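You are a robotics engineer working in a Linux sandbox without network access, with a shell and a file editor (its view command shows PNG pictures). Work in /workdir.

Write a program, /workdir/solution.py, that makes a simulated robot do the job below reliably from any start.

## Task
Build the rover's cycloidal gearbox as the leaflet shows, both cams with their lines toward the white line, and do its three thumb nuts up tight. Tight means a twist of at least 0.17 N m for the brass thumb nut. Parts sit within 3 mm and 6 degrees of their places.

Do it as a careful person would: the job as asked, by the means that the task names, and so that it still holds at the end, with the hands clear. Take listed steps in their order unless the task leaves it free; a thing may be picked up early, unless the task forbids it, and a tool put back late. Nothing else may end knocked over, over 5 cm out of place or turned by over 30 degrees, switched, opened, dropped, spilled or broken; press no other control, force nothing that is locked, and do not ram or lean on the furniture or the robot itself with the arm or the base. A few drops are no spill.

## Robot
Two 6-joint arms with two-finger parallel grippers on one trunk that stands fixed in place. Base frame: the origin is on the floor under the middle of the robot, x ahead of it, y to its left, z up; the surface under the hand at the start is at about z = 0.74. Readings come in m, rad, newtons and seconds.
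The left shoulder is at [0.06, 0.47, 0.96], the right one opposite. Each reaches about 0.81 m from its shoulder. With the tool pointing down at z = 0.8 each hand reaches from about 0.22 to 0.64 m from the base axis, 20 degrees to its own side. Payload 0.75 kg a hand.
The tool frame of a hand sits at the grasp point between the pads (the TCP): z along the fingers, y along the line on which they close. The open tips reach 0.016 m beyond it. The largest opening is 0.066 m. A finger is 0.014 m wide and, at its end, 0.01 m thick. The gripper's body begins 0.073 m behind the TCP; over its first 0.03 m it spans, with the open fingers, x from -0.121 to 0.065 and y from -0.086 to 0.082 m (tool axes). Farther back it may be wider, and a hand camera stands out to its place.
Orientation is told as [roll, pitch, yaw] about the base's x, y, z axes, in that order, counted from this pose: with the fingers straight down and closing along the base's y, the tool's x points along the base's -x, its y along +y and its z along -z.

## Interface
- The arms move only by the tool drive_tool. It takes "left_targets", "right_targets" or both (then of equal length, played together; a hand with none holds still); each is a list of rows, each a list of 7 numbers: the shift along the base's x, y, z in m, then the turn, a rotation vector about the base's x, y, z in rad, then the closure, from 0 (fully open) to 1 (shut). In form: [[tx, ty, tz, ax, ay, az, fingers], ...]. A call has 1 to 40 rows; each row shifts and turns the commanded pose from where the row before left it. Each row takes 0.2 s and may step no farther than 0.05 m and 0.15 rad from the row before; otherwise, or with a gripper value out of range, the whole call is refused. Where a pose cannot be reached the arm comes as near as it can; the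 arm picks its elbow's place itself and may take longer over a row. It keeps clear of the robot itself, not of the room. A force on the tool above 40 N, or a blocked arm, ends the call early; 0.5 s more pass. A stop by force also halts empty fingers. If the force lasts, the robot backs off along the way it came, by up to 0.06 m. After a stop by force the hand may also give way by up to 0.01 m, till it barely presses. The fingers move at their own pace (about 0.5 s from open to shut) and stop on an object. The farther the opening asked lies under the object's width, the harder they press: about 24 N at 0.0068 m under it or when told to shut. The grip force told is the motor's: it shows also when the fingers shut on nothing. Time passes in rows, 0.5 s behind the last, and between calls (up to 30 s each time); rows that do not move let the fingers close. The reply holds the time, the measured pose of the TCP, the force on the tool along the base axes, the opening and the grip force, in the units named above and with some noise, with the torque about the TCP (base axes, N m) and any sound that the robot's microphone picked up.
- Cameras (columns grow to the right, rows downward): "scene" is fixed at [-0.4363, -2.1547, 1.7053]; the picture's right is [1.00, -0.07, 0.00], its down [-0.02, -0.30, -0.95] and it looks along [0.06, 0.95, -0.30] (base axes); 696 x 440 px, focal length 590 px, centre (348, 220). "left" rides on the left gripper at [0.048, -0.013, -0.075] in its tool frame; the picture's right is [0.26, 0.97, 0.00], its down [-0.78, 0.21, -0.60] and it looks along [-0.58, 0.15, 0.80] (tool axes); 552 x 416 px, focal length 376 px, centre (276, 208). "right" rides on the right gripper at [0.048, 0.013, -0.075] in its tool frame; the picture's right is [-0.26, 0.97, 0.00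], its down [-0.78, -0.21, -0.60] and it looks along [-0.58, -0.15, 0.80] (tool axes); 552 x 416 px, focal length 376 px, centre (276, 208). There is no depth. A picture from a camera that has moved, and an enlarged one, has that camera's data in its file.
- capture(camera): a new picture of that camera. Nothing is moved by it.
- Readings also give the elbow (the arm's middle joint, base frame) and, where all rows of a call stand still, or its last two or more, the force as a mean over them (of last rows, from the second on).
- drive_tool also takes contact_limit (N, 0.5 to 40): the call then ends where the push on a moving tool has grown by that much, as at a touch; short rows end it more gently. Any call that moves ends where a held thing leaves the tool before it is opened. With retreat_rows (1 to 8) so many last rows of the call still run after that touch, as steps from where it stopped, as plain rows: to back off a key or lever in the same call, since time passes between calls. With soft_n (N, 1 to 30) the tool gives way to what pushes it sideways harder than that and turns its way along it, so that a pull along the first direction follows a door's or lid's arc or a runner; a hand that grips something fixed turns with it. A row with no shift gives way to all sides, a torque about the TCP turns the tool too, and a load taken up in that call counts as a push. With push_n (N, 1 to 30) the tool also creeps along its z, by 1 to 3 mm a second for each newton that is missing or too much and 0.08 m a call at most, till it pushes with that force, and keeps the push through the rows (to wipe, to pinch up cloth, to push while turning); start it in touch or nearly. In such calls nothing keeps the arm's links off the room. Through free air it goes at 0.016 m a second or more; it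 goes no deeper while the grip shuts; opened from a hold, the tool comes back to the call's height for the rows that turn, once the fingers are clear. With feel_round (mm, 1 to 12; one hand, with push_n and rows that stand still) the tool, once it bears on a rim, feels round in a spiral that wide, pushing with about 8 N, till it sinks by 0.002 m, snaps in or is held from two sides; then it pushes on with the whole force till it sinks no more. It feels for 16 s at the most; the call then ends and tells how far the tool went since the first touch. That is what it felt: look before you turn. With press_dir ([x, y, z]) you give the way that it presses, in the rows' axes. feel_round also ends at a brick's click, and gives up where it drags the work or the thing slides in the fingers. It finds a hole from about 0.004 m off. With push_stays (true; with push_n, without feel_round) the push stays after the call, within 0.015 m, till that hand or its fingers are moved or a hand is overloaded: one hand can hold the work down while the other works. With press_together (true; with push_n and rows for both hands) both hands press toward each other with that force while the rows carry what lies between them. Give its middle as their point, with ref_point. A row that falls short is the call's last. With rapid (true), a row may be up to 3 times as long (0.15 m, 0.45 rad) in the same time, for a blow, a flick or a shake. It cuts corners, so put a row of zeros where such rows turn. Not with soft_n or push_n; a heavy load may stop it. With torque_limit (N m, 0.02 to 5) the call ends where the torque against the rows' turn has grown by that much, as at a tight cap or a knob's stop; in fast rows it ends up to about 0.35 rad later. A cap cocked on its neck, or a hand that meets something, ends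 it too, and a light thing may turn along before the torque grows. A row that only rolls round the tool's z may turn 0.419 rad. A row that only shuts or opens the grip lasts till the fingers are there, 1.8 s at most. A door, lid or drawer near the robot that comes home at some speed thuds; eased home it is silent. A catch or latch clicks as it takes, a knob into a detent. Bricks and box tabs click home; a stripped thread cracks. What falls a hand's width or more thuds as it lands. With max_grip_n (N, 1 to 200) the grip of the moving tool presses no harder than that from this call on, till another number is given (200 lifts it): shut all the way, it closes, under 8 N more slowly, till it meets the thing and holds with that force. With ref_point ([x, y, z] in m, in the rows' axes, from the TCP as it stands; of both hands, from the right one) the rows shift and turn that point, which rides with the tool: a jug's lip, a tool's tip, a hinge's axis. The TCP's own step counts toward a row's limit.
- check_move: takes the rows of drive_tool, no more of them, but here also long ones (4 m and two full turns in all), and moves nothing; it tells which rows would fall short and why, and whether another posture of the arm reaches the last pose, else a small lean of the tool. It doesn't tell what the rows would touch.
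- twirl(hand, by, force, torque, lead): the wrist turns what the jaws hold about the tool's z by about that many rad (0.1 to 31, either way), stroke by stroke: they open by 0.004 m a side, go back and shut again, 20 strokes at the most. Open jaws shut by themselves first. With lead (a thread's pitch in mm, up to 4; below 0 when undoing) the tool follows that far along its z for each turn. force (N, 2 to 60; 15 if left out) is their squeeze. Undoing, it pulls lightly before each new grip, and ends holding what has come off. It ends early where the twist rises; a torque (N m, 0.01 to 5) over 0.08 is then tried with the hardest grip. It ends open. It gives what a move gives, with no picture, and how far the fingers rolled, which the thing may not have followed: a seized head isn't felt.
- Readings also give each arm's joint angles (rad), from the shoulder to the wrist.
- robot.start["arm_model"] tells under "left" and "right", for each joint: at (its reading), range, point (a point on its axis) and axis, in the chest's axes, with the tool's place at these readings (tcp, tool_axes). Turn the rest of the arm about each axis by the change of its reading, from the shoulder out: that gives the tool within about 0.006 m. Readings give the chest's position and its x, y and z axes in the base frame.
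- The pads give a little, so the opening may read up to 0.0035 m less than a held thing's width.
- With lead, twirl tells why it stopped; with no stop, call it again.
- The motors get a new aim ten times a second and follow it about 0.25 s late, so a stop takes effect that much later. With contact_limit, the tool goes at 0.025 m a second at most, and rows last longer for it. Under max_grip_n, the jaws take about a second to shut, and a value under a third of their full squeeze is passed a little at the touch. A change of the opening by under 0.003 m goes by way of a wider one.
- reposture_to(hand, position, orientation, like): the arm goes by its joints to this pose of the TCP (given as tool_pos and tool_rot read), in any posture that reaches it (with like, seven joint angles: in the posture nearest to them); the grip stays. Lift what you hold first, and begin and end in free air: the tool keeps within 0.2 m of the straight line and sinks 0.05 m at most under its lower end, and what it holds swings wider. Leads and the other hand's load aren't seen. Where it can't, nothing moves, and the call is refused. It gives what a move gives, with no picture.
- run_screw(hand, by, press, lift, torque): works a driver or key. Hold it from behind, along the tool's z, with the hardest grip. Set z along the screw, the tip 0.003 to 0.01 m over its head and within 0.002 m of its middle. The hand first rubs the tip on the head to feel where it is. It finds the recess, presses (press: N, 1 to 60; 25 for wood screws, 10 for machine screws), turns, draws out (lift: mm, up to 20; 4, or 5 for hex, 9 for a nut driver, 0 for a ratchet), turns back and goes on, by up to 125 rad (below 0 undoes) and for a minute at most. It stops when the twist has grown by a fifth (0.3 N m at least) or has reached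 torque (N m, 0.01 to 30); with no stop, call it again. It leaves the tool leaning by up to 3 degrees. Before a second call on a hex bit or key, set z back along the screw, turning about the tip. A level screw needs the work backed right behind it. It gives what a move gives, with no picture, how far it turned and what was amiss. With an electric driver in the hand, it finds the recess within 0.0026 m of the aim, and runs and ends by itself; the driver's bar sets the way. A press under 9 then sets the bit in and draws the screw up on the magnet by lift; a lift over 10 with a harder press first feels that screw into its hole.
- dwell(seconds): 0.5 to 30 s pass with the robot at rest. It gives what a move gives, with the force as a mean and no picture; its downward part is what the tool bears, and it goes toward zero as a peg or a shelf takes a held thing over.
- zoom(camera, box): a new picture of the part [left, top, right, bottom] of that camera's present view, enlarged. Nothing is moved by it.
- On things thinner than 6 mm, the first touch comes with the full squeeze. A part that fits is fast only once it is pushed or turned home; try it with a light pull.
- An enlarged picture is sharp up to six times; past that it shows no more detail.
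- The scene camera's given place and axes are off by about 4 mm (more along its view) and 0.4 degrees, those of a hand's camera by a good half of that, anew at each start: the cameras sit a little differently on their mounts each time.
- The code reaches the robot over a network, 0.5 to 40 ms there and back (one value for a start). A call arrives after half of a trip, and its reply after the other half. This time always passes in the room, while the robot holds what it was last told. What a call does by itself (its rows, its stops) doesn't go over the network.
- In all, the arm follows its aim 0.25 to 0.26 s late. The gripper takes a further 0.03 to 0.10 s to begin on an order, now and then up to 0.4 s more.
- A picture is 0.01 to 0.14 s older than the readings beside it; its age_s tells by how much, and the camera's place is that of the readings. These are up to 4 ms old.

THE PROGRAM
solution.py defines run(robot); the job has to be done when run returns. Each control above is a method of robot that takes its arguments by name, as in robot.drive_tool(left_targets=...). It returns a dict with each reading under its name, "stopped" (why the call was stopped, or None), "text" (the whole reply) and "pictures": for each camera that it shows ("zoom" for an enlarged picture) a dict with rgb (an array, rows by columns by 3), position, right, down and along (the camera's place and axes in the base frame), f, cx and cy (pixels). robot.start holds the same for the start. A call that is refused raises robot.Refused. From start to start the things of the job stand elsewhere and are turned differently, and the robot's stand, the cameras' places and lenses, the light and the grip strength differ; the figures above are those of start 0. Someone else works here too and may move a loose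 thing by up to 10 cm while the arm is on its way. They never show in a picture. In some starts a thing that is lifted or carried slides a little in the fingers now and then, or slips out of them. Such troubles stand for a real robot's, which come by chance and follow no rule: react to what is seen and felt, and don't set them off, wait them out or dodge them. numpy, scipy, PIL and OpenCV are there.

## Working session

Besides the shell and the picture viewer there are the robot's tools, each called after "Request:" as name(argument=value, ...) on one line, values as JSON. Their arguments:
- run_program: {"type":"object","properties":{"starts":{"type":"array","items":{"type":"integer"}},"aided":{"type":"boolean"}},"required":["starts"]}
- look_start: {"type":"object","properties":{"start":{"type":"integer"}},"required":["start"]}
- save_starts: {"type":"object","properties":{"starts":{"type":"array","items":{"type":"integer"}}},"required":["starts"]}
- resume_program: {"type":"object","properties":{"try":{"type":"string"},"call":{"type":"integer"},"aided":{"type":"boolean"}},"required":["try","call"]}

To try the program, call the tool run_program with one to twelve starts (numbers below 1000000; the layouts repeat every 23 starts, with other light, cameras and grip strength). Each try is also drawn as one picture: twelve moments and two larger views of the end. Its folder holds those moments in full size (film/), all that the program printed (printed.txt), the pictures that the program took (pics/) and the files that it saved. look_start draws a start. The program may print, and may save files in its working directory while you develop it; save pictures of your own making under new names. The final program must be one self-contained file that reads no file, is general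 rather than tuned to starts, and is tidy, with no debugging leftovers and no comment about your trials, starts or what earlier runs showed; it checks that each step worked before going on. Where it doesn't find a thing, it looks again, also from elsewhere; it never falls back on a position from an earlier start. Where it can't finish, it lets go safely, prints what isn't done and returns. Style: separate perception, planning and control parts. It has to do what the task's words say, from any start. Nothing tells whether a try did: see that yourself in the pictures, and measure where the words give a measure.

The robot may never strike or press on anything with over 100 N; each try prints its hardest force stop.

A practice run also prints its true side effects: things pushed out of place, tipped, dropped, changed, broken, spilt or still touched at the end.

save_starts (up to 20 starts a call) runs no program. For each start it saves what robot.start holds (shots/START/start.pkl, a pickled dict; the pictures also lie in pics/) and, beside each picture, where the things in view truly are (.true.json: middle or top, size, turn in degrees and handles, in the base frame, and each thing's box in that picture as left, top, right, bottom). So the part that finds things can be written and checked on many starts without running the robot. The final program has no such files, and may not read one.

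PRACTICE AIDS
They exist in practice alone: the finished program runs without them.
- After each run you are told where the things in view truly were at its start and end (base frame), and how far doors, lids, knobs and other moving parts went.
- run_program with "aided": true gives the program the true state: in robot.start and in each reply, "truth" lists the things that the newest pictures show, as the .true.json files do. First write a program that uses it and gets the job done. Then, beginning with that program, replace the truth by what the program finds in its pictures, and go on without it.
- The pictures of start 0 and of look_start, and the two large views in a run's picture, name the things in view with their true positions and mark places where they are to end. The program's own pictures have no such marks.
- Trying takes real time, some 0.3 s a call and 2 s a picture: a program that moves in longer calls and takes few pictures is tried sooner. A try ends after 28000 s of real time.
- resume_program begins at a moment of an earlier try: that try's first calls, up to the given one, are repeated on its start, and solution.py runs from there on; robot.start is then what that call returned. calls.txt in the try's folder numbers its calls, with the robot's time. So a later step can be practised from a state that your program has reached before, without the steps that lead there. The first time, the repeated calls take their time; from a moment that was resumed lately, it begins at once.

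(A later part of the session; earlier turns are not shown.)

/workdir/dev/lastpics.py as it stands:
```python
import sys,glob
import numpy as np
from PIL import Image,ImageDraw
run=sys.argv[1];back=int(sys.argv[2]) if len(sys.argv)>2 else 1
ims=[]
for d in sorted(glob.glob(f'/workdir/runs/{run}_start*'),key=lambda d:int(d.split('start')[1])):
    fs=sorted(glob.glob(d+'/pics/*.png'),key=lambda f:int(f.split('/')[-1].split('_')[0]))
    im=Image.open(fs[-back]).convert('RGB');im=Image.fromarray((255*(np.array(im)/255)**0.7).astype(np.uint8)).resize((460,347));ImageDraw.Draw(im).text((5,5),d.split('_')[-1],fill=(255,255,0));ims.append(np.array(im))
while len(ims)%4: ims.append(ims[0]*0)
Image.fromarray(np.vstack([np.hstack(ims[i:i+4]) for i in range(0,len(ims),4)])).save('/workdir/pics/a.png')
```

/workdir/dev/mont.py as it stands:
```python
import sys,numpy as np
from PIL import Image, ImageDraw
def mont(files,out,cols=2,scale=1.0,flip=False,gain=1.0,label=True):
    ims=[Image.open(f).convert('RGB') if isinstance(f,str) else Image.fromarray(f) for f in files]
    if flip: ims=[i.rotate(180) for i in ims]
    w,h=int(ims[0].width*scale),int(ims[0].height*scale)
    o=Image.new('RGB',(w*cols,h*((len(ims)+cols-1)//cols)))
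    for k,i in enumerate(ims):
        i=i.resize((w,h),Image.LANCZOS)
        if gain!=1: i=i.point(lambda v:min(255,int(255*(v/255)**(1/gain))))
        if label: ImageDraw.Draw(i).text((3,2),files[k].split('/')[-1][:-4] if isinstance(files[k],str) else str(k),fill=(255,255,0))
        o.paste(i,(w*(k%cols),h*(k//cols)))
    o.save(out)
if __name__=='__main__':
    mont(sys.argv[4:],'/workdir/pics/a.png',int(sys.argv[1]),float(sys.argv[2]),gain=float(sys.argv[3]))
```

```bash
cd /workdir; python dev/lastpics.py 057; cd dev; (printf '%s\n' "242 450 -50" "243 450 100" "244 500 -300" "245 400 -100" "246 500 -50" "247 450 -50" "248 400 -50" "249 450 -50" "250 450 50" "251 500 0" | xargs -P2 -L1 python ver2.py 057 > /tmp/ver057.txt 2>&1 &) ; cat /workdir/src/42_room.py; cat /workdir/src/40_linkage.py
```

```text
# ======================================================================================
# Planning: the room that the hand has
# ======================================================================================

DECK_X, DECK_Z = 179.0, 836.0
PAD_HALF, FINGER_END = 7.0, 16.0
# The gripper's body in the tool frame: x from, x to, half width, z from, z to.
BODY_BOXES = np.array([(-19, 19, 77, -98, -73), (19, 62, 26, -98, -70), (-121, -40, 28, -135, -90), (-35, 35, 30, -135, -115)])
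BODY_GAP = 6.0


def outline_points(corners, step):
    return np.vstack([np.linspace(a, b, int(length(b - a) / step) + 1, endpoint=False) for a, b in zip(corners, np.roll(corners, -1, 0))])


def hand_points():
    """Points on the shut hand, how far each moves with the opening, and the gap that each should keep."""
    groups = []
    for side in (-1, 1):
        groups.append((np.array([(x, side * 5, FINGER_END) for x in (-3.5, 0, 3.5)]), side / 2, 1.2))
        for depth in (0, 3, 6, 9, 12, 16, 20, 24, 29, 34, 40, 47, 55, 65, 75, 85):
            x0, x1, thick = (-PAD_HALF, PAD_HALF, 10) if depth < 34 else (min(-15, -0.33 * depth), max(15, 0.28 * depth), max(25, 0.45 * depth))
            corners = np.c_[bar(x0, x1, thick / 2) + (0, side * thick / 2), np.full(4, FINGER_END - depth)]
            groups.append((outline_points(corners, max(3.6, depth / 9)), side / 2, max(1.2, depth / 16)))
        groups.append((np.array([(x, side * 17.5, FINGER_END - 34) for x in range(-12, 13, 4)]), side / 2, 2.1))
    for x0, x1, half, z0, z1 in BODY_BOXES:
        groups += [(outline_points(np.c_[bar(x0, x1, half), np.full(4, z)], 9), 0, BODY_GAP) for z in np.linspace(z0, z1, 3)]
    groups += [(np.c_[ring(42, step=18), np.full(14, z)], 0, 8) for z in range(-150, -240, -25)]
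    return tuple(np.concatenate([np.broadcast_to(group[k], group[0].shape[:None if k == 0 else 1]) for group in groups]) for k in range(3))


HAND_POINTS, HAND_SPREAD, HAND_GAPS = hand_points()


class Bench:
    """What is known to stand on the table. Until the housing is found, it is sought straight ahead."""

    def __init__(self):
        self.housing, self.parts = pose_of((450, 0, PLATE_Z)), []

    def bodies(self, without=None):
        return [(HOUSING, self.housing)] + [(part.kind.shape, part.pose) for part in self.parts if part is not without]

    def loose(self, kind):
        return [part for part in self.parts if part.kind.upright is kind and part.seat is None]

    def lacks(self, kind):
        return sum(part.kind.upright is kind for part in self.parts) < kind.count

    def part_at(self, seat):
        return next((part for part in self.parts if part.seat is seat), None)

    def neighbours(self, part):
        """The loose parts round a part, the nearest first."""
        gaps = {other: length(other.pose[:2, 3] - part.pose[:2, 3]) - other.kind.shape.radius - part.kind.shape.radius
                for other in self.parts if other is not part and other.seat is None}
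        return sorted((other for other in gaps if gaps[other] < 45), key=gaps.get)

    def built(self, part, seats):
        """The bench as it will be with these seats filled and only one part left loose."""
        later = Bench()
        later.housing, later.parts = self.housing, [part] + [Part(seat.kind, self.housing @ seat.pose, seat=seat) for seat in seats]
        return later

    def room(self, tools, openings, without=None, reach=0.0, slack=0.0):
        """For each tool pose, the least share that the hand keeps of the gaps it should keep, beyond some slack.

        The leaflet leans back from a line behind the housing, and stands behind x = reach at least."""
        openings = np.broadcast_to(openings, len(tools))
        return np.concatenate([self._room(tools[k:k + 50], openings[k:k + 50], without, reach, slack) for k in range(0, len(tools), 50)])

    def _room(self, tools, openings, without, reach, slack):
        local = HAND_POINTS + np.multiply.outer(openings, np.outer(HAND_SPREAD, [0, 1, 0]))
        points = local @ tools[:, :3, :3].transpose(0, 2, 1) + tools[:, None, :3, 3] - np.outer((HAND_GAPS - 1.2) / 3, UP)
        height = points[..., 2] - TABLE_Z
        gaps = np.minimum(3 * height, 0.88 * (max(self.housing[0, 3] + 178, reach) + 0.53 * height - points[..., 0]))
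        gaps = np.minimum(gaps, np.maximum(points[..., 0] - DECK_X, points[..., 2] - DECK_Z))
        for shape, pose in [(STAND, self.housing), *self.bodies(without)]:
            near = points[..., 2] < pose[2, 3] + shape.top + 8
            near[near] = length(points[near][:, :2] - pose[:2, 3]) < shape.radius + 20
            gaps[near] = np.minimum(gaps[near], shape.room(apply(inverse(pose), points[near])))
        return np.minimum(((gaps - slack) / HAND_GAPS).min(1), (self._gap_to_peaks(tools, without) - slack) / BODY_GAP)

    def _gap_to_peaks(self, tools, without):
        """How far the gripper's body keeps from the tops of studs and parts, which could pass between its points."""
        peaks = [*apply(self.housing, np.c_[STUDS, np.full(3, STUD_TOP)]), *(pose[:3, 3] + UP * shape.top for shape, pose in self.bodies(without)[1:])]
        x, y, z = ((peaks - tools[:, None, :3, 3]) @ tools[:, :3, :3]).transpose(2, 0, 1)[..., None]
        x0, x1, half, z0, z1 = BODY_BOXES.T
        return length(np.maximum(np.stack([np.maximum(x0 - x, x - x1), abs(y) - half, np.maximum(z0 - z, z - z1)], -1), 0)).min((1, 2)) - 3

    def free_spots(self, part):
        """Places on the table where the part could stand well clear of all else."""
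        radius = part.kind.shape.radius
        spots = self.housing[:2, 3] + list(itertools.product(range(-165, 130, 30), range(-330, 331, 30)))
        x, y = (spots - self.housing[:2, 3]).T
        clear = (x > radius - 190) & (x < 150 - radius)
        clear &= STAND.room(apply(inverse(self.housing), np.c_[spots, np.full(len(spots), TABLE_Z)])) > radius + 22
        for other in self.parts:
            if other is not part:
                clear &= length(spots - other.pose[:2, 3]) > radius + other.kind.shape.radius + 22
        return spots[clear]


# ======================================================================================
# Planning: an arm's reach
# ======================================================================================

FINGERS_DOWN = np.diag([-1.0, 1.0, -1.0])
MOVING_JOINTS = [0, 1, 3, 4, 5, 6]
WAIST, SHOULDER, ELBOW, FOREARM, WRIST, ROLL = range(6)
MAX_OPENING = 66.0
MAX_STRETCH = 592.0


def hand_turn(heading, tilt, roll=0.0):
    """The tool's axes with its tip tilted toward a heading; without roll, the camera is on the low side."""
    return rot(UP * heading) @ rot([0, -tilt, 0]) @ rot(UP * roll) @ FINGERS_DOWN


class Linkage:
    """The arm's kinematics, from the model that the robot tells."""

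    def __init__(self, model, chest):
        self.rest = np.array(model["at"])[MOVING_JOINTS]
        self.limits = np.array(model["range"])[MOVING_JOINTS]
        self.points = apply(chest, np.array(model["point"])[MOVING_JOINTS] * 1000)
        axes = np.array(model["axis"])[MOVING_JOINTS] @ chest[:3, :3].T
        self.axes = axes / length(axes)[:, None]
        self.tool = chest @ pose_of(np.array(model["tcp"]) * 1000, rot(rotvec(np.array(model["tool_axes"], float).T)))
        self.shoulder, self.roll_sense = self.points[SHOULDER], np.sign(self.axes[ROLL] @ self.tool[:3, 2])
        self.hand_length = length(self.tool[:3, 3] - self.points[WRIST])

    def forward(self, joints):
        """The tool's pose and its Jacobian."""
        turn, shift, axes, points = np.eye(3), np.zeros(3), np.empty((6, 3)), np.empty((6, 3))
        for k in range(6):
            axes[k], points[k] = turn @ self.axes[k], turn @ self.points[k] + shift
            turn = turn @ rot(self.axes[k] * (joints[k] - self.rest[k]))
            shift = points[k] - turn @ self.points[k]
        pose = pose_of(shift, turn) @ self.tool
        return pose, np.vstack([np.cross(axes, pose[:3, 3] - points).T, axes.T])

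    def solve(self, pose, joints):
        """The joint angles for a pose, found from the given ones on; None where there are none."""
        joints, scale = np.array(joints, float), np.array([1, 1, 1, 200, 200, 200.0])
        for _ in range(30):
            reached, jacobian = self.forward(joints)
            miss, jacobian = difference(pose, reached) * scale, jacobian * scale[:, None]
            if abs(miss).max() < 0.005:
                return joints
            step = np.linalg.solve(jacobian.T @ jacobian + 0.5 * np.eye(6), jacobian.T @ miss)
            joints += step * min(1, 0.4 / abs(step).max())
        return None

    def posture(self, pose, stretch=MAX_STRETCH):
        """Joint angles for a pose with the elbow up, well clear of limits and singular postures; else None."""
        if not 200 < self.stretch(pose) < stretch:
            return None
        joints = np.array([self.rest[WAIST], 0.4, 1.4, 0, 1.2, 0])
        joints[WAIST] += np.sign(self.axes[WAIST, 2]) * wrap(self.bearing(self.wrist(pose)) - self.bearing(self.points[WRIST]))
        joints[ROLL] = self.roll_sense * yaw_of(inverse(self.forward(joints)[0]) @ pose)
        joints = self.solve(pose, joints)
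        if joints is None:
            return None
        joints[ROLL] = wrap(joints[ROLL])
        within = (joints > self.limits[:, 0] + 0.17) & (joints < self.limits[:, 1] - 0.17 * (np.arange(6) != SHOULDER))
        return joints if within.all() and joints[WRIST] > 0.12 and abs(joints[FOREARM]) < 1.2 else None

    def strain(self, poses, reach, offsets):
        """How awkward each of many poses is for the arm; infinite where it cannot take the pose."""
        wrist, elbow = self.wrist(poses) - self.shoulder, self.points[ELBOW] - self.shoulder
        stretch, flat = length(wrist), length(wrist[..., :2])
        upper, fore = length(elbow), length(self.points[WRIST] - self.points[ELBOW])
        lift, pitch = (np.arctan2(wrist[..., 2], flat) + sense * np.arccos(np.clip((stretch ** 2 + a ** 2 - b ** 2) / (2 * stretch * a), -1, 1))
                       for sense, a, b in ((1, upper, fore), (-1, fore, upper)))
        ahead = elbow[:2] @ polar(1, self.bearing(self.points[WRIST]))
        stoop = self.rest[SHOULDER] + np.arctan2(elbow[2], ahead) - lift - offsets[SHOULDER] - self.limits[SHOULDER, 1]
        out = wrist * [1, 1, 0] / flat[..., None]
        forearm = out * np.cos(pitch)[..., None] + UP * np.sin(pitch)[..., None]
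        hinge = np.cross(forearm, poses[..., :3, 2])
        bend = np.arctan2(length(hinge), dot(forearm, poses[..., :3, 2]))
        twist, roll = (np.arccos(np.clip(dot(hinge, axis) / length(hinge), -1, 1)) for axis in (np.cross(UP, out), poses[..., :3, 1]))
        possible = (stretch < reach) & (stretch > 230) & (flat > 150) & (stoop < 0.004)
        possible &= (bend > 0.15) & (bend < 1.95) & (twist < 1.1) & (roll < 2.8)
        straight = (np.maximum(stretch - 550, 0) / 60) ** 2 + (np.maximum(stretch - 578, 0) / 14) ** 2
        near_limits = np.maximum(stoop + 0.02, 0) * 200 + np.maximum(0.45 - bend, 0) * 20 + 2.0 * (bend < 0.45)
        return np.where(possible, straight + near_limits + 0.4 * twist ** 2 + 0.3 * (roll / 2.8) ** 4, np.inf)

    def wrist(self, pose):
        return pose[..., :3, 3] - self.hand_length * pose[..., :3, 2]

    def stretch(self, pose):
        return length(self.wrist(pose) - self.shoulder)

    def bearing(self, point):
        return np.arctan2(point[1] - self.shoulder[1], point[0] - self.shoulder[0])

    def sag(self, joints):
        """How far gravity bends each joint from its command."""
        pose, jacobian = self.forward(joints)
        return -3.6e-5 * (jacobian[2] + np.cross(jacobian[3:].T, -110 * pose[:3, 2])[:, 2])
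```

View /workdir/pics/a.png

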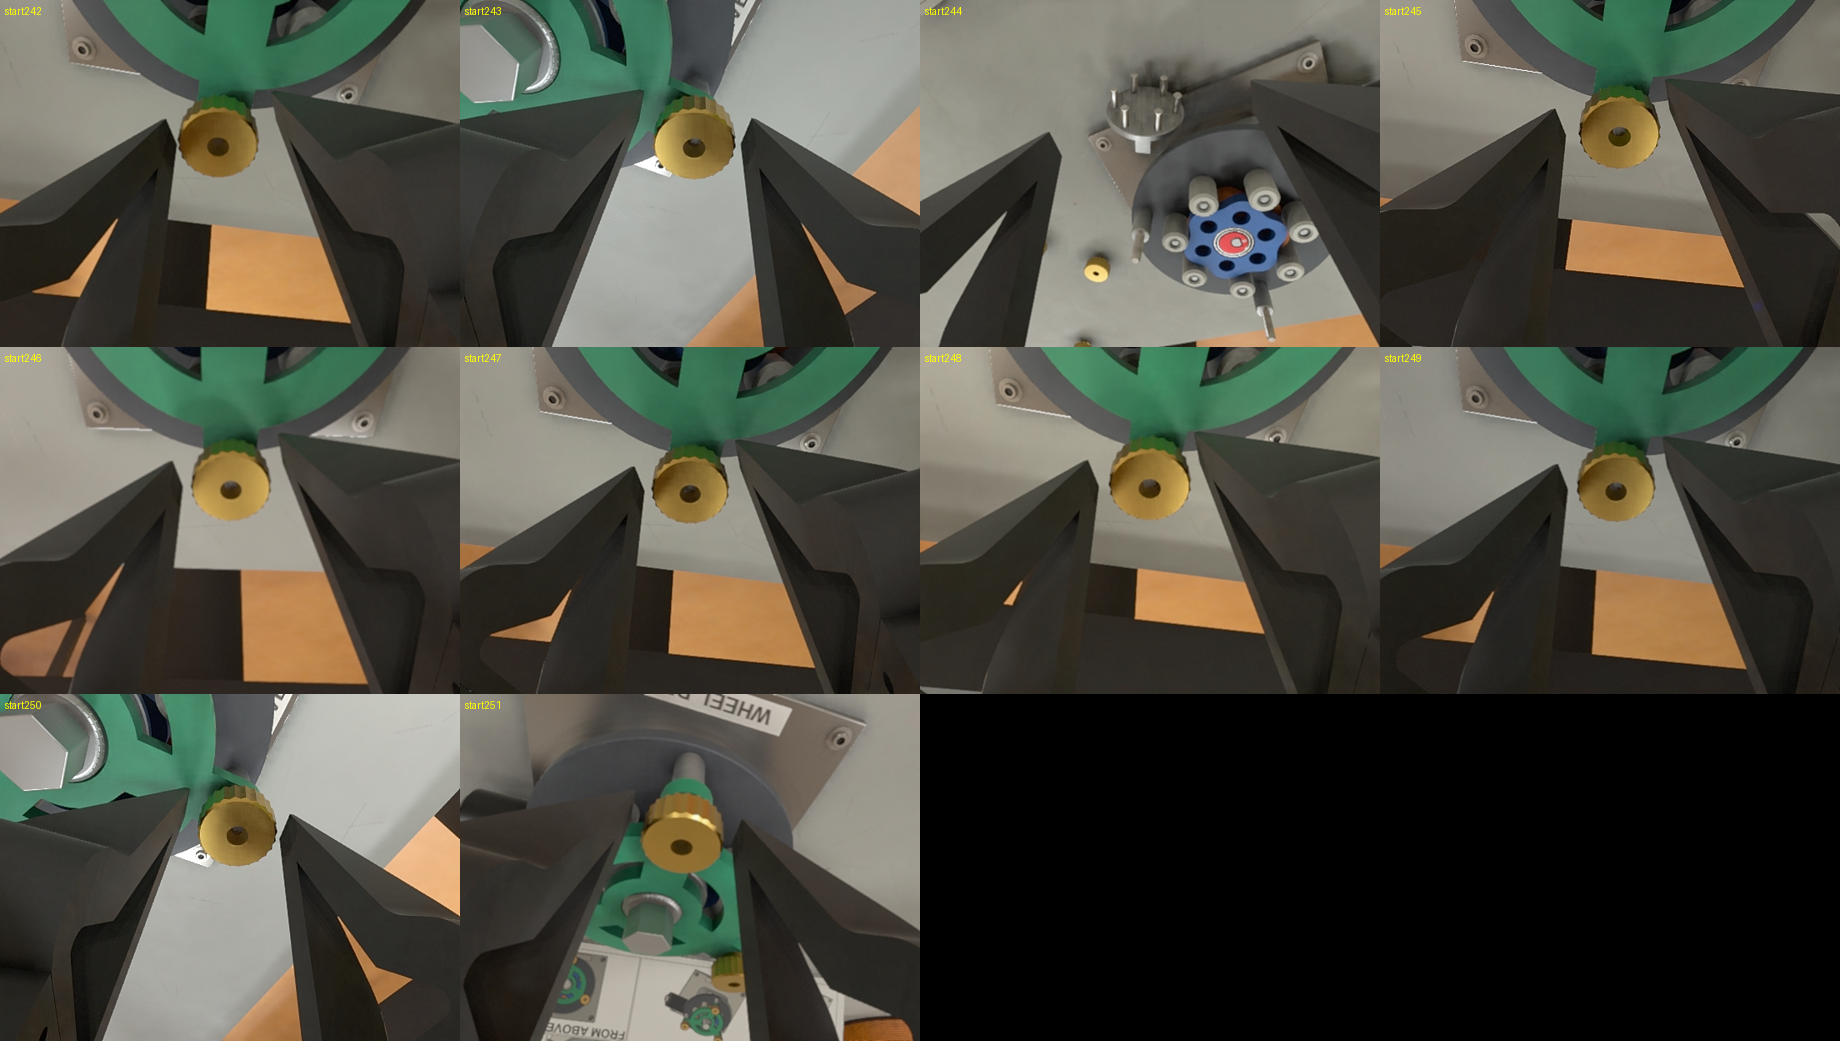

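```bash
cd /workdir; cat src/20_shape.py | sed -n 1,129p; grep -n "def hub_shape" -A22 src/22_parts.py; grep -n "STAND" -B1 -A12 src/22_parts.py | head -70; sort -n /tmp/ver057.txt
```

```text
# ======================================================================================
# Shapes: what the parts look like and the room that they take
# ======================================================================================

class Shape:
    """A part's edges, and its body as a lower and an upper height over a grid. z is its axis."""

    def __init__(self, radius, cell=0.2):
        self.radius, self.cell = radius, cell
        ticks = np.arange(-radius - 1, radius + 1 + cell / 2, cell, dtype=np.float32)
        self.corner = ticks[0]
        self.x, self.y = np.meshgrid(ticks, ticks, indexing="ij")
        self.r = np.hypot(self.x, self.y)
        self.low, self.high = np.full_like(self.r, np.inf), np.full_like(self.r, -np.inf)
        self.points, self.tangents, self.weights = np.zeros((0, 3)), np.zeros((0, 3)), np.zeros(0)
        self.barrels = []
        self.bottom, self.top = np.inf, -np.inf
        self.levels = None

    def solid(self, mask, low, high):
        self.low = np.where(mask, np.minimum(self.low, low), self.low)
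        self.high = np.where(mask, np.maximum(self.high, high), self.high)
        self.bottom, self.top = float(self.low.min()), float(self.high.max())

    def within(self, outline):
        mask = np.zeros(self.r.shape, np.uint8)
        cv2.fillPoly(mask, [np.round((outline[:, ::-1] - self.corner) / self.cell * 16).astype(np.int32)], 1, shift=4)
        return ndimage.binary_erosion(mask)

    def line(self, start, end, weight=1.0, step=0.7):
        start, end = np.array(start, float), np.array(end, float)
        count = max(2, int(length(end - start) / step))
        share = (np.arange(count) + 0.5) / count
        self._edge(start + share[:, None] * (end - start), np.tile(end - start, (count, 1)), weight)

    def polygon(self, corners, z, weight=1.0, step=0.7):
        for a, b in zip(corners, np.roll(corners, -1, 0)):
            self.line((*a, z), (*b, z), weight, step)

    def curve(self, outline, z, weight=1.0, keep=slice(None)):
        points = np.c_[outline, np.full(len(outline), z)]
        self._edge(points[keep], (np.roll(points, -1, 0) - np.roll(points, 1, 0))[keep], weight)

    def circle(self, radius, z, at=(0, 0), weight=1.0, step=0.8):
        self.curve(ring(radius, at, step), z, weight)

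    def barrel(self, radius, low, high, at=(0, 0), weight=1.0):
        """An upright cylinder, whose two side outlines depend on where it is seen from."""
        self.barrels.append((np.array(at, float), radius, np.arange(low + 0.5, high, 0.8), weight))

    def _edge(self, points, tangents, weight):
        self.points = np.vstack([self.points, points])
        self.tangents = np.vstack([self.tangents, tangents / length(tangents)[:, None]])
        self.weights = np.r_[self.weights, np.full(len(points), weight)]

    def edges_from(self, eye):
        """Points, tangents and weights of all edges, for an eye in the part's frame."""
        points, tangents, weights = [self.points], [self.tangents], [self.weights]
        for at, radius, heights, weight in self.barrels:
            way = eye[:2] - at
            if length(way) > 1.5 * radius:
                for side in (-1, 1):
                    xy = at + polar(radius, np.arctan2(way[1], way[0]) + side * np.arccos(radius / length(way)))
                    points.append(np.c_[np.tile(xy, (len(heights), 1)), heights])
                    tangents.append(np.tile(UP, (len(heights), 1)))
                    weights.append(np.full(len(heights), weight))
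        return np.vstack(points), np.vstack(tangents), np.concatenate(weights)

    def contains(self, points):
        i, j = (np.clip(((points[..., k] - self.corner) / self.cell + 0.5).astype(int), 0, len(self.r) - 1) for k in (0, 1))
        return (points[..., 2] > self.low[i, j] + 0.05) & (points[..., 2] < self.high[i, j] - 0.05)

    def room(self, points):
        """How far the points are from the body and all that is under it; a gap from above counts threefold."""
        if self.levels is None:
            self.levels = [(top, ndimage.distance_transform_edt(self.high < top) * self.cell)
                           for top in np.unique(self.high[self.high > -np.inf])]
        inside = np.clip(points[..., :2], self.corner, -self.corner - self.cell)
        i, j = np.moveaxis(((inside - self.corner) / self.cell + 0.5).astype(int), -1, 0)
        beyond = np.maximum(length(points[..., :2]) - length(inside), 0)
        return np.min([np.hypot(aside[i, j] + beyond, 3 * np.maximum(points[..., 2] - top, 0)) for top, aside in self.levels], 0)

    def hides(self, points, eye):
        """Which of the points the body hides from the eye; all are in the part's frame."""
        rays = eye - points
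        rays /= length(rays)[:, None]
        to_middle = UP * (self.bottom + self.top) / 2 - points
        along = (to_middle * rays).sum(1)
        half = np.sqrt(np.maximum(self.radius ** 2 + (self.top - self.bottom) ** 2 / 4 - length(to_middle) ** 2 + along ** 2, 0))
        rise = np.where(abs(rays[:, 2]) < 1e-6, 1e-6, rays[:, 2])
        planes = np.sort((np.array([[self.bottom], [self.top]]) - points[:, 2]) / rise, 0)
        near = np.maximum(np.maximum(along - half, planes[0]), 0.6)
        far = np.minimum(along + half, planes[1])
        hidden, test = np.zeros(len(points), bool), far > near
        if test.any():
            steps = near[test, None] + (far - near)[test, None] * np.linspace(0, 1, 48) ** 1.5
            hidden[test] = self.contains(points[test, None] + steps[..., None] * rays[test, None]).any(1)
        return hidden


class Tipped(Shape):
    """A shape that has tipped over toward x, with its side at the angle under turned down.

    It rests on z = 0, and the point of its axis at the height middle lies over the origin."""

    def __init__(self, upright, middle, lean, under):
        self.upright, self.middle, self.lean, self.under = upright, middle, lean, under
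        self.frame = self.frame_at(lean)
        points = apply(self.frame, upright.points)
        super().__init__(length(points[:, :2]).max() + 0.3)
        self.solid(self.within(cv2.convexHull(points[:, :2].astype(np.float32))[:, 0]), 0, points[:, 2].max())

    def frame_at(self, lean):
        """The upright shape's pose when it touches z = 0 at this lean."""
        frame = pose_of(matrix=rot([0, lean, 0])) @ pose_of(-UP * self.middle, yaw=-self.under)
        return shifted(frame, -UP * apply(frame, self.upright.points)[:, 2].min())

    def edges_from(self, eye):
        points, tangents, weights = self.upright.edges_from(apply(inverse(self.frame), eye))
        return apply(self.frame, points), tangents @ self.frame[:3, :3].T, weights

    def hides(self, points, eye):
        return self.upright.hides(apply(inverse(self.frame), points), apply(inverse(self.frame), eye))


def ring(radius, at=(0, 0), step=0.8):
    return at + polar(radius, np.linspace(0, TURN, max(12, int(TURN * radius / step)), endpoint=False))


107:def hub_shape():
108-    shape, hexagon = Shape(25.7, 0.15), polar(10.9, np.arange(6) * TURN / 6)
109-    shape.solid(shape.r < 25.35, 14.9, 18.7)
110-    shape.solid(shape.r < 12.7, 14.9, 28.7)
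111-    shape.solid(shape.within(hexagon), 14.9, 45.6)
112-    for radius, z, weight in ((25.5, 14.9, 1), (25.5, 18.75, 1), (24.85, 19.4, 0.5), (12.85, 19.4, 0.6), (12.85, 28.7, 0.7)):
113-        shape.circle(radius, z, weight=weight)
114-    shape.barrel(12.85, 19.4, 28.7)
115-    shape.polygon(hexagon * 0.955, 46, 2)
116-    for corner in hexagon:
117-        shape.line((*corner, 31), (*corner, 45))
118-    for at in DRIVE_HOLES:
119-        shape.solid(np.hypot(shape.x - at[0], shape.y - at[1]) < 2.35, 0.3, 15)
120-        shape.barrel(2.5, 1.5, 15, at, 1.5)
121-    return shape
122-
123-
124-def cover_shape():
125-    """Two rings and three arms; the first arm lies along x."""
126-    shape = Shape(69.2, 0.25)
127-    body = (shape.r < 46.9) & (shape.r > 34.3) | (shape.r < 23.4)
128-    for angle in np.arange(3) * TURN / 3:
129-        turn = rot(UP * angle)[:2, :2]
184-
185:HOUSING, STAND, PLATE = housing_shape(), stand_shape(), plate_outline()
186-
```

```bash
cd /workdir; ls dev | tr '\n' ' '; cat dev/lib.py; cat dev/mk.py; sed -n 1,80p dev/harness.py 2>/dev/null
```

```text
an1.py an10.py an11.py an12.py an13.py an14.py an2.py an3.py an4.py an5.py an6.py an7.py an8.py an9.py base.py base2.py build.py c1.py cams.pkl cams2.pkl cy.py det0.py dims.py dims2.py e1.py ed.py fake.py fing.py fr.py fr2.py fr3.py h008.pkl h008b.pkl harness.py hb.py jump.py kin0.py lastpics.py lay0.pkl lay10.pkl lay11.pkl lay2.pkl lay3.pkl lay5.pkl lay6.pkl lay7.pkl lay8.pkl lay9.pkl layouts.py lays.pkl lib.py lk.py mk.py mont.py ns.py nt.sh pk.py plot.py seq.py sl.py solution_056.py src_a src_b src_c src_d src_e sv.py t1.py t10.py t11.py t12.py t13.py t14.py t15.py t16.py t17.py t18.py t19.py t2.py t20.py t21.py t22.py t23.py t24.py t25.py t26.py t27.py t28.py t29.py t3.py t30.py t31.py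 t32.py t33.py t34.py t35.py t36.py t4.py t40.py t41.py t42.py t43.py t44.py t45.py t5.py t50.py t51.py t52.py t53.py t54.py t55.py t56.py t57.py t6.py t7.py t8.py t9.py tq.py tw.py ver.py ver2.py ver3.py vw.py x1.py x10.py x11.py x12.py x13.py x14.py x15.py x16.py x17.py x2.py x3.py x4.py x5.py x6.py x7.py x8.py x9.py import glob,pickle,sys,os
from PIL import Image
sys.path.insert(0,'/workdir/dev')
from mont import mont
for _f in sorted(glob.glob('/workdir/src/*.py')): exec(compile(open(_f).read(),_f,'exec'))
np.set_printoptions(precision=2,suppress=True,linewidth=170)
"""mk.py FIRST LAST [run call] [extra.py]: builds a practice solution"""
import glob,sys,pickle,base64,zlib
a=sys.argv[1:];extra=''.join(open(x).read() for x in a if x.endswith('.py'));a=[x for x in a if not x.endswith('.py')]
src=''.join(open(f).read() for f in sorted(glob.glob('/workdir/src/*.py')))
st=[base64.b64encode(zlib.compress(pickle.load(open(f'/workdir/runs/{r}/log.pkl','rb'))[1][int(c)])) for r,c in zip(a[2::2],a[3::2])]
src+=f'\nFIRST,LAST={a[0]},{a[1]}\nSTATE={st!r}\n'+open('/workdir/dev/harness.py').read()+extra
open('/workdir/solution.py','w').write(src);compile(src,'solution.py','exec')
import resource,pickle,base64,traceback,time,zlib
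np.set_printoptions(precision=2,suppress=True,linewidth=170)
LOG=[];CALLS=[0];LINES=[]
def note(*a):
    open('notes.txt','a').write('%d '%CALLS[0]+' '.join(('%.2f'%x if isinstance(x,float) else str(x)) for x in a)+'\n')
class Proxy:
    Refused=Exception
    def __init__(s,r): s.r=r;s.start=r.start;s.Refused=r.Refused
    def __getattr__(s,n):
        f=getattr(s.r,n)
        def g(**k):
            o=f(**k);CALLS[0]+=1
            LOG.append(('call',CALLS[0],n,k,{a:b for a,b in o.items() if a!='pictures'}));return o
        return g
def traced(cls,name,after):
    f=getattr(cls,name) if cls else globals()[name]
    def g(*a,**k):
        o=f(*a,**k);after(o,*a,**k);return o
    setattr(cls,name,g) if cls else globals().__setitem__(name,g)
for _k in KINDS:
    for _r in _k.rests[1:]: _r.name='fallen%d_%s'%(round(_r.shape.lean/DEG),_k.name[-6:].strip())
KN={r.name:r for k in KINDS for r in k.rests}
def dump(job):
    return dict(calls=CALLS[0],start={k:(v if k!='pictures' else {c:{a:b for a,b in p.items() if a!='rgb'} for c,p in v.items()}) for k,v in job.hands[0].robot.start.items()},
        hands=[{k:v for k,v in vars(h).items() if k not in('robot','bench','linkage','part','grip','reply')} for h in job.hands],housing=job.bench.housing,
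        parts=[(p.kind.name,p.seat and SEATS.index(p.seat),{k:v for k,v in vars(p).items() if k not in('kind','seat')}) for p in job.bench.parts],hand=job.hands.index(job.hand),n=getattr(job,'n',0))
def restore(robot,st):
    robot.start=st['start'];job=Job(robot);CALLS[0]=st['calls'];job.bench.housing=st['housing'];job.bench.parts=[Part(KN[n],seat=None if k is None else SEATS[k],**d) for n,k,d in st['parts']];job.hand=job.hands[st['hand']];job.n=st.get('n',sum(p.seat is not None for p in job.bench.parts))
    for h,d in zip(job.hands,st['hands']): vars(h).update(d)
    return job
def _look(o,h): LOG.append(('look',CALLS[0],h.side,o[1].copy(),h.mount.copy(),h.opening,dict(f=o[0].f,cx=o[0].centre[0]+.5,cy=o[0].centre[1]+.5),h.part and h.part.kind.name,h.held,h.bench.housing,[(p.kind.name,p.pose.copy(),p.seat is not None) for p in h.bench.parts]))
traced(Arm,'look',_look)
def _follow(o,h,path,*a,**k): LOG.append(('follow',CALLS[0],h.side,np.array(path),h.joints+h.offsets,h.part and h.part.kind.name))
traced(Arm,'follow',_follow)
def _move(m,*a,**k): m and note('MOVE',m.part.kind.name,m.arm.side,'tilt %d'%round(-np.arcsin(m.grip.pose[2,0])/DEG),'cost',float(m.cost),'w',m.grip.width,'seat' if m.places is None else 'stage',m.part.pose[:2,3].round(),'t=%d'%m.arm.reply['time_s'])
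traced(Planner,'next_move',_move)
traced(Job,'reseat',lambda o,j,p:note('MOVE reseat',p.kind.name))
def _held(f,kind,held,*a,**k): d=difference(f.pose,held);note(' held',f.score,f.count,d[:3],d[3:]/DEG)
traced(None,'fit_held',_held)
def _tab(f,kind,pose,view,others,reach,*a):
    d=difference(f.pose,pose);note(' locate',kind.name[:9],f.score,f.count,d[:3],'%.1f'%(d[5]/DEG),'LEAN %.0f'%(lean_of(f.pose)/DEG) if lean_of(f.pose)>2*DEG else '')
traced(None,'fit_near_table',_tab)
def _inch(o,h,goals,point,*a,**k): note(' inch',apply(h.tool(),point)-apply(goals[-1],point),difference(h.tool(),goals[-1])[3:]/DEG)
traced(Arm,'inch',_inch)
traced(Hand,'sight_housing',lambda o,h,*a:note(' housing',difference(o,h.bench.housing)[:3],difference(o,h.bench.housing)[3:]/DEG))
traced(Hand,'sink',lambda o,h,t,d:note(' sink',(h.tool()@h.held)[:3,3]-t[:3,3]))
traced(None,'fit_at_seat',lambda f,k,s,*a:note(' INSPECT',k.name,f.score,f.count,difference(f.pose,s)[:3],difference(f.pose,s)[3:]/DEG))
traced(Job,'look_for',lambda o,j,k,at:note('LOOKFOR',k.name,at,j.bench.parts[-1].kind.name,j.bench.parts[-1].pose[:2,3],j.bench.lacks(k)))
traced(Job,'look_at',lambda o,j,p,*a:note('LOOKAT',p.round()))
traced(Job,'take_stock',lambda o,j,s:note('STOCK',' '.join('%s(%d,%d)%.2f'%(p.kind.name[:3],*p.pose[:2,3],p.score) for p in j.bench.parts)))
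traced(Planner,'turning',lambda o,*a:note('MOVE turning',o[0].side,'tilt %d span %d'%(round(np.arccos(-o[1][2,2])/DEG),round(o[2]/DEG))))
traced(Hand,'swing',lambda o,h,foot,first,angles,*a:note(' tw' if h.closure==1 else ' op',float(o),float(np.dot(h.reply[h.side+'_wrist_torque'],h.tool()[:3,2])),(h.tool()[:3,3]-(pose_of(foot,yaw=-angles[-1])@first)[:3,3]).round(),float(angles[-1])))
traced(Hand,'stroke',lambda o,h,n,*a:note(' stroke',float(o[0]),np.array(o[1]),float(n.turned/TURN)))
traced(Job,'learn_from',lambda o,j,h,v,f:note(' cal',h.side,f and '%.2f'%f.score))
_print=print
NP=[0]
def print(*a):
    note('PRINT',*a);NP[0]+=1
    if NP[0]<7 or a[0]=='end' or 'Traceback' in str(a[0]) or 'Not done' in str(a[0]): _print(CALLS[0],' '.join(map(str,a)).replace('Trying again: ','').replace(' ended a move early','')[:(85 if str(a[0]).startswith(('Trying','While')) else 330)])
traced(Arm,'set_opening',lambda o,h,w,*a:note(' opening',float(w),h.opening,h.reply[h.side+'_finger_force']))
def pick_state(robot):
    S=[pickle.loads(zlib.decompress(base64.b64decode(s))) for s in STATE];st=robot.start
    def gap(s):
        h=s['hands'][s['hand']];side=h['side'];p=st['pictures'].get(side) if st.get('pictures') else None
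        T=Linkage(s['start']['arm_model'][side],pose_of((0,0,960))).forward(h['joints'])[0]
        return length(np.array(p['position'])*1000-(T@h['given_mount'])[:3,3]) if p else length(np.array(st[side+'_tool_pos'])*1000-T[:3,3]) if side+'_tool_pos' in st else 1e9
    g=[gap(s) for s in S];note('RESUME',np.array(g));return S[int(np.argmin(g))]
def run(robot):
    robot=Proxy(robot);states={}
    try:
        if STATE: job=restore(robot,pick_state(robot))
        else: job=Job(robot);job.prepare();print(len(job.bench.parts),'parts',job.bench.housing[:2,3])
        states[CALLS[0]]=pickle.dumps(dump(job));note('STATE')
        for n,seat in enumerate(SEATS):
            if FIRST<=n<LAST and n>=getattr(job,'n',0):
                job.fill(seat);job.n=n+1;states[CALLS[0]]=pickle.dumps(dump(job));note('STATE',n+1)
        job.stand_back();print('end',job.hand.reply['time_s'],'cpu %d'%time.process_time(),'MB',resource.getrusage(0).ru_maxrss//1024)
    except Trouble as t: print('Not done',t)
    except Exception: print('Traceback',traceback.format_exc()[-300:])
    pickle.dump((LOG,states),open('log.pkl','wb'))
```

```bash
cd /workdir; sed -n 140,186p src/22_parts.py; sed -n '/^def fit_held/,$p' src/34_parts_find.py; sort -n /tmp/ver057.txt
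```

```text
    shape.circle(14.6, LAYER)
    shape.solid(body & (shape.r > 14.85), 0, LAYER)
    return shape


def nut_shape():
    """A knurled head on a narrow collar."""
    shape = Shape(12.5, 0.1)
    shape.solid((shape.r < 11.8) & (shape.r > 3.45), 6, 15)
    shape.solid((shape.r < 11.2) & (shape.r > 3.45), 5, 16)
    shape.solid((shape.r < 6.35) & (shape.r > 3.45), 0, 16)
    for radius, z, weight in ((11.4, 16, 0.8), (3.3, 16, 3.5), (12.1, 15, 0.05), (12.1, 5.8, 0.2), (11.5, 5, 0.5), (6.5, 0, 0.8), (3.3, 0, 3.5)):
        shape.circle(radius, z, weight=weight, step=0.5)
    shape.barrel(12.2, 6.5, 15, weight=0.5)
    shape.barrel(6.5, 0, 5)
    return shape


def finger_corners(opening, side, depth):
    """The corners of one wedge-shaped finger in the tool frame, from its tip back by depth."""
    return np.array([[x, side * (opening / 2 + y), TIP_Z - d] for d in (0, depth)
                     for x in (TIP_X - 5 - 0.348 * d, TIP_X + 5 + 0.198 * d) for y in (0.05 + 0.094 * d, 1.7 + 0.442 * d)])


def finger_outline(opening, eye):
    """The edges of both fingers' ends that stand against the background."""
    shape = Shape(1)
    shape.solid(shape.r < 0.3, -0.1, 0.1)
    for side in (-1, 1):
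        corners = finger_corners(opening, side, 22)
        rays = corners - eye
        hull = cv2.convexHull((rays[:, :2] / rays[:, 2:]).astype(np.float32), returnPoints=False).ravel()
        for a, b in zip(hull, np.roll(hull, -1)):
            if min(a, b) < 4:
                shape.line(corners[a], corners[b], 2 if max(a, b) < 4 else 1)
    return shape


def plate_outline():
    shape = Shape(1)
    shape.solid(shape.r < 0.3, -0.1, 0.1)
    shape.circle(68.95, -0.6)
    return shape


HOUSING, STAND, PLATE = housing_shape(), stand_shape(), plate_outline()

def fit_held(kind, held, view):
    """The fit of a part in the fingers, where it may have slid. The camera's pose and the result are in the tool frame."""
    kept = fit_shape(kind.shape, held, [view], spread(0.3, 0.3, 0.5 * DEG, 0.5 * DEG))
    if kept.score > 0.92:
        return kept
    best = fit_slid(kind, held, view, [held])
    if best.score < 0.65:
        starts = [shifted(held, (x, 0, z)) for x in (-8, 0, 8) for z in (-5, 0, 6) if x or z]
        best = max(best, fit_slid(kind, held, view, starts), key=merit)
    return best if merit(best) > merit(kept) + 0.04 else kept


def fit_slid(kind, held, view, starts):
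    """The best fit of a held part that has swung about the pads or turned about its axis from one of some poses."""
    pads, lever = UP * 10, np.eye(6)
    lever[:3, 3:] = np.cross(np.eye(3), pads - held[:3, 3]).T
    loose = lever.T @ np.diag(np.array([2, 0.4, 1.2, 0.7 * DEG, 2.5 * DEG, 3 * DEG]) ** -2.0) @ lever
    trials = [turned_about(start, pads, [0, pitch * DEG, 0]) for start in starts for pitch in (0, -4, 4, -9, 9, -15, 15, -22, 22, -30, 30)]
    trials += [start @ pose_of(yaw=yaw) for start in starts for yaw in yaw_trials(kind)[1:]]
    found = sorted([(*search_shape(kind.shape, trial, view, 5, level=False), trial) for trial in trials], key=lambda each: -each[1])
    fits = [fit_shape(kind.shape, pose, [view], loose, expected=trial) for pose, _, trial in found[:3 + len(starts)]]
    fits += [fit_shape(kind.shape, start, [view], loose, widths=(7, 5, 3, 2, 1.3, 1)) for start in starts]
    return max(fits, key=lambda fit: merit(fit) - 0.3 * length(difference(fit.pose, held)[3:]))


def fit_at_seat(kind, seat, view, others):
    """The fit of a part that is about centred on its seat, but may stand too high, lean or be turned."""
    def best_of(starts):
        prior = spread(0.4, 1.5, 2 * DEG, 10 * DEG)
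        return max((fit_shape(kind.shape, start, [view], prior, others, (4, 3, 2, 1.3, 1)) for start in starts), key=merit)

    starts = [shifted(seat, UP * height) for height in (0, 2.5, 5, 8, 12, 16, 21) if height < 2.7 * kind.shape.top]
    starts += [seat @ pose_of(yaw=yaw) for yaw in yaw_trials(kind)[1:]]
    best = best_of(starts + [search_shape(kind.shape, seat, view, 1.6, others=others)[0]] * (kind in CAM_IN))
    if best.score < 0.65:
        leaning = best_of([shifted(start, UP * more) for start in propped(kind, seat, (4, 9)) for more in (0, 5)])
        best = leaning if merit(leaning) > merit(best) + 0.08 else best
    return best


def line_turn(kind, pose, view):
    """The turn from a cam's pose to where the line on it shows."""
    start, end, brighter = CAM_LINES[kind]
    turns = np.arange(-20, 20.1, 0.5) * DEG

    def brightness(offsets):
        strip = [(x, y, LAYER) for x in np.linspace(start, end, 6) for y in offsets]
        return colours_on(view, pose, [apply(pose_of(yaw=turn), strip) for turn in turns])[0].mean((1, 2))

    contrast = brighter * (brightness((-0.6, -0.2, 0.2, 0.6)) - brightness((-1.7, -1.3, -1.0, 1.0, 1.3, 1.7)))
    weights = np.maximum(contrast - 0.7 * contrast.max(), 0)
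    return weights @ turns / max(weights.sum(), 1e-9)


def fit_cam(kind, seat, view, others):
    """The fit of a cam that is down on the shaft, where it has play both sideways and in its turn."""
    fits = []
    for aside in (0, -0.7, 0.7):
        pose = fit_shape(kind.shape, seat @ pose_of((0, aside, 0)), [view], spread(0.7, 0.3, 0.3 * DEG, 0.1 * DEG), others).pose
        pose = pose @ pose_of(yaw=line_turn(kind, pose, view))
        fits.append(fit_shape(kind.shape, pose, [view], spread(0.7, 0.3, 0.3 * DEG, 3 * DEG), others, (2, 1.3, 1)))
    return max(fits, key=merit)


def spot_parts(view, kinds, housing):
    """The parts of these kinds that one view seems to show on the table."""
    tops, found = {face: TopView(view, TABLE_Z + face, 1.0, 480) for face in {kind.face for kind in kinds}}, []
    for kind in kinds:
        for _, xy in tops[kind.face].rings(kind.rings, 0.12, 10):
            pose = pose_of((*xy, TABLE_Z))
            if in_work_area(pose, housing) and not hidden_by_housing(pose, view, housing) and has_tint(kind, pose, view):
                fit = fit_on_table(kind, pose, view, (), 3)
                if fit.score > 0.45 and has_tint(kind, fit.pose, view):
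                    found.append(Part(kind, fit.pose, fit.score))
    return found


def seen_edgewise(kind, pose, view):
    """Whether a view would show a disc as no more than a strip, for which the table's edge can be mistaken."""
    sight = view[1][:3, 3] - pose[:3, 3]
    return kind in DISCS_ON_EDGE and abs((pose @ kind.frame)[:3, 2] @ sight) < 0.13 * length(sight)


def spot_large(view, kind, bodies):
    """The parts of a large kind that seem to lie, lean or stand on the table where one view shows their colour, or many edges."""
    top, housing = TopView(view, TABLE_Z + 20, 2.0, 480), bodies[0][1]
    poses = [pose_of((*xy, TABLE_Z)) for xy in (top.busy_spots(kind.shape.radius) if kind is HUB else top.patches(kind))
             if all(length(xy - place[:2, 3]) > 0.7 * shape.radius for shape, place in bodies)]
    poses = [pose for pose in poses if in_work_area(pose, housing, 175) and not hidden_by_housing(pose, view, housing)]
    found = []
    for pose, rest in itertools.product(poses[:3], kind.rests):
        fit = fit_near_table(rest, standing(fit_on_table(rest, pose, view, (), 28).pose), view, (), 12)
        if fit.score > (0.66 if rest is kind else 0.55) and has_tint(rest, fit.pose, view, True) and not seen_edgewise(rest, fit.pose, view):
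            found.append(Part(rest, fit.pose, fit.score))
    return found


def spot_fallen(view, kind, bodies):
    """The parts of a kind that one view seems to show on the table, however they have come to rest."""
    found, size, housing = [], kind.shape.radius, bodies[0][1]
    if size > 20:
        return spot_large(view, kind, bodies)
    if len(kind.rests) == 1:
        return found
    for _, xy in TopView(view, TABLE_Z + 0.7 * size, 1.0, 480).rings(np.linspace(0.7, 1.2, 4) * size, 0.06, 25):
        pose = pose_of((*xy, TABLE_Z))
        if in_work_area(pose, housing, 175) and not hidden_by_housing(pose, view, housing) and has_tint(kind.rests[-1], pose, view):
            fit, rest = max(((fit_on_table(rest, pose, view, (), 9), rest) for rest in kind.rests), key=lambda each: merit(each[0]))
            if has_tint(rest, fit.pose, view):
                found.append(Part(rest, fit.pose, fit.score))
    return found


def fit_perched(kind, pose, views, others):
    """The fit of a part that lies near a pose on the gearbox, turned and leaning any way."""
    for turns in (all_yaws(kind), leans(10 * DEG, 3), about_z(yaw_trials(kind))):
        pose = search_shape(kind.shape, pose, views[0], 5, turns, level=False)[0]
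    return fit_shape(kind.shape, pose, views, LEANING, others, (6, 4, 3, 2, 1.3, 1))


def spot_perched(views, kind, bodies):
    """The loose part of a kind that two views show lying on the gearbox, or None."""
    starts, parts, size = [], [], kind.shape.radius
    for view, height in itertools.product(views, range(0, 41, 8)):
        for rests, face, radii in ((kind.rests[:1], kind.face, kind.rings), (kind.rests[1:], 0.7 * size, np.linspace(0.7, 1.2, 4) * size)):
            for score, xy in TopView(view, PLATE_Z + height + face, 1.0, 350).rings(radii, 0.03, 25) if rests else []:
                pose = pose_of((*xy, PLATE_Z + height))
                if length(xy - bodies[0][1][:2, 3]) < 85 and all(has_tint(rests[-1], pose, each) for each in views):
                    starts.append((score, rests, pose, view))
    for _, rests, pose, view in sorted(starts, key=lambda start: -start[0])[:16]:
        for rest in rests:
            fit = fit_perched(rest, pose, sorted(views, key=lambda each: each is not view), bodies)
            if not any(shape is kind.shape and length(place[:2, 3] - fit.pose[:2, 3]) < 4 for shape, place in bodies):
                parts.append(Part(rest, fit.pose, merit(fit) * has_tint(rest, fit.pose, view)))
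    return max((part for part in parts if part.score > 0.55), key=lambda part: part.score, default=None)


def in_work_area(pose, housing, depth=215):
    """Whether a part could stand there. Some depth behind the housing the leaflet begins, whose drawings look like parts."""
    x, y = pose[:2, 3] - housing[:2, 3]
    return -215 < x < (depth if abs(y) < 320 else 300) and abs(y) < 595 and STAND.room(apply(inverse(housing), pose[:3, 3])) > 0.5


def hidden_by_housing(pose, view, housing):
    shares = np.linspace(0, 1, 60)[:, None]
    sight = apply(inverse(housing), pose[:3, 3] + UP * 8 + shares * (view[1][:3, 3] - pose[:3, 3]))
    return ((length(sight[:, :2]) < 68) & (sight[:, 2] < 0)).any()


def merge_sightings(sightings, known):
    """The parts that sightings from several views agree on best, as far as the known parts leave room for them."""
    groups = []
    for part in sorted(sightings, key=lambda part: -part.score):
        group = next((g for g in groups if g[0].kind is part.kind and length(g[0].pose[:2, 3] - part.pose[:2, 3]) < 12), None)
        groups.append([part]) if group is None else group.append(part)
    parts = list(known)
    for group in sorted(groups, key=lambda g: -g[0].score - 0.3 * sum(max(part.score - 0.62, 0) for part in g[1:4])):
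        best = group[0]
        wanted = sum(part.kind.upright is best.kind.upright for part in parts) < best.kind.count
        overlaps = any(length(part.pose[:2, 3] - best.pose[:2, 3]) < part.kind.shape.radius * 0.7 + best.kind.shape.radius * 0.7 + 8 for part in parts)
        if wanted and not overlaps and best.score > 0.55:
            best.pose[:2, 3] = np.median([part.pose[:2, 3] for part in group[:4]], 0)
            parts.append(Part(best.kind, standing(best.pose), best.score))
    return parts
```

```bash
cd /workdir; sleep 20; sort -n /tmp/ver057.txt; grep -n "def stand_shape" -A16 src/22_parts.py; grep -n "^DRIVE_HOLES\|^PLATE_Z\|^STUD\|^PINS" src/*.py; cat dev/fake.py | head -30; cat dev/t57.py | head -30; grep -n "" runs/057_start244/calls.txt | sed -n '560,566p'
```

```text
242 gold cam 237:-2.9 248:-2.8
242 red cam 476:5.5 487:1.7 499:-3.4
243 gold cam 200:-1.8 203:-0.7
243 red cam 441:2.5 445:1.9 448:0.8
49:def stand_shape():
50-    """The foot and the motor under the housing's plate, in the housing's frame."""
51-    shape = Shape(130, 1.0)
52-    shape.solid((abs(shape.x) < 85.5) & (abs(shape.y) < 80.5), -56, -51)
53-    shape.solid(np.hypot(abs(shape.x) - 74, abs(shape.y) - 69) < 6, -56, -47)
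54-    shape.solid((shape.x > 0) & (shape.x < 113.5) & (abs(shape.y - 30) < 19.5), -48, -10)
55-    shape.solid((shape.x > 0) & (shape.x < 119.5) & (abs(shape.y - 30) < 8), -37, -21)
56-    return shape
57-
58-
59-def cam_shape(hole_x, line_from):
60-    shape, hole = Shape(8.7, 0.1), d_outline(4.3, 2.82, hole_x)
61-    shape.solid((shape.r < 8.5) & ~ndimage.binary_dilation(shape.within(hole), iterations=3), 0, LAYER)
62-    shape.circle(8.6, LAYER, step=0.5)
63-    shape.circle(8.6, 0, step=0.5)
64-    shape.barrel(8.6, 0, LAYER)
65-    shape.curve(hole, LAYER)
src/22_parts.py:1:PLATE_Z = TABLE_Z + 56.0
src/22_parts.py:4:PINS = polar(38.0, np.arange(7) * TURN / 7)
src/22_parts.py:5:STUDS = polar(60.0, 30 * DEG + np.arange(3) * TURN / 3)
src/22_parts.py:6:DRIVE_HOLES = polar(20.0, np.arange(6) * TURN / 6)
"""kinematic stand-in for dry runs (no pictures worth anything)"""
import sys,pickle,numpy as np
g={};exec(open('/workdir/solution.py').read(),g);globals().update({k:v for k,v in g.items() if not k.startswith('__')})
st=pickle.load(open('/workdir/shots/1/start.pkl','rb'))
class R: start=st
for side in('left','right'):
    a=Arm(R,side)
    for d,hd,t,r in((330,0,0,0),(300,0,.25,.9),(300,0,.25,-.9),(240,0,.3,0),(400,.3,.45,0),(230,.5,.4,1.6),(230,-.5,.4,-1.6),(220,0,.65,2.6),(220,0,.65,-2.6),(200,0,.2,0)):
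        for extra in np.arange(0,.5,.05):
            T=view_pose(a,np.array([500,-10,800.]),d,hd,t+extra,r);q=a.linkage.posture(T,585)
            if q is not None: break
        print(side,round(extra,2),T[:3,3].round(),None if q is None else q.round(2))
    for y in(60,240,420):
        for x in(330,465,600):
            for t in np.arange(-.15,.6,.05):
                T=view_pose(a,np.array([x,y*np.sign(a.linkage.shoulder[1]),740.]),330,0,t);q=a.linkage.posture(T,575)
                if q is not None: break
            if side=='left':print(round(t,2),T[:3,3].round(),q.round(2))
from lk import *
import inspect
src=open('/workdir/dev/harness.py').read()
import types
for r in ('052_start139','052_start140','052_start141','052_start144','052_start147','054_start175','054_start174'):
    st=pickle.load(open(f'/workdir/runs/{r}/log.pkl','rb'))[1];s=pickle.loads(st[max(st)])
    robot=types.SimpleNamespace(start=s['start']);job=Job(robot);job.bench.housing=s['housing']
    for h,d in zip(job.hands,s['hands']): vars(h).update(d)
    job.bench.parts=[Part(x.kind,s['housing']@x.pose,seat=x) for x in SEATS[:13]]
    h,hold=job.planner.nudging(job.bench.parts[5]);print(r,s['housing'][:2,3],h.side,hold[:3,2],h.strain(s['housing']@shifted(hold,HOOK_HOLE)))
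560:560 1601.6 s drive_tool
561:561 1601.6 s capture
562:562 1607.0 s drive_tool
563:563 1607.0 s capture
564:564 1622.0 s drive_tool
565:565 1622.0 s capture
566:566 1628.2 s reposture_to
```

Request:
save_starts(starts=[244])

```text
shots/244: start.pkl, pics/000_scene.true.json, pics/000_right.true.json, pics/000_left.true.json
```

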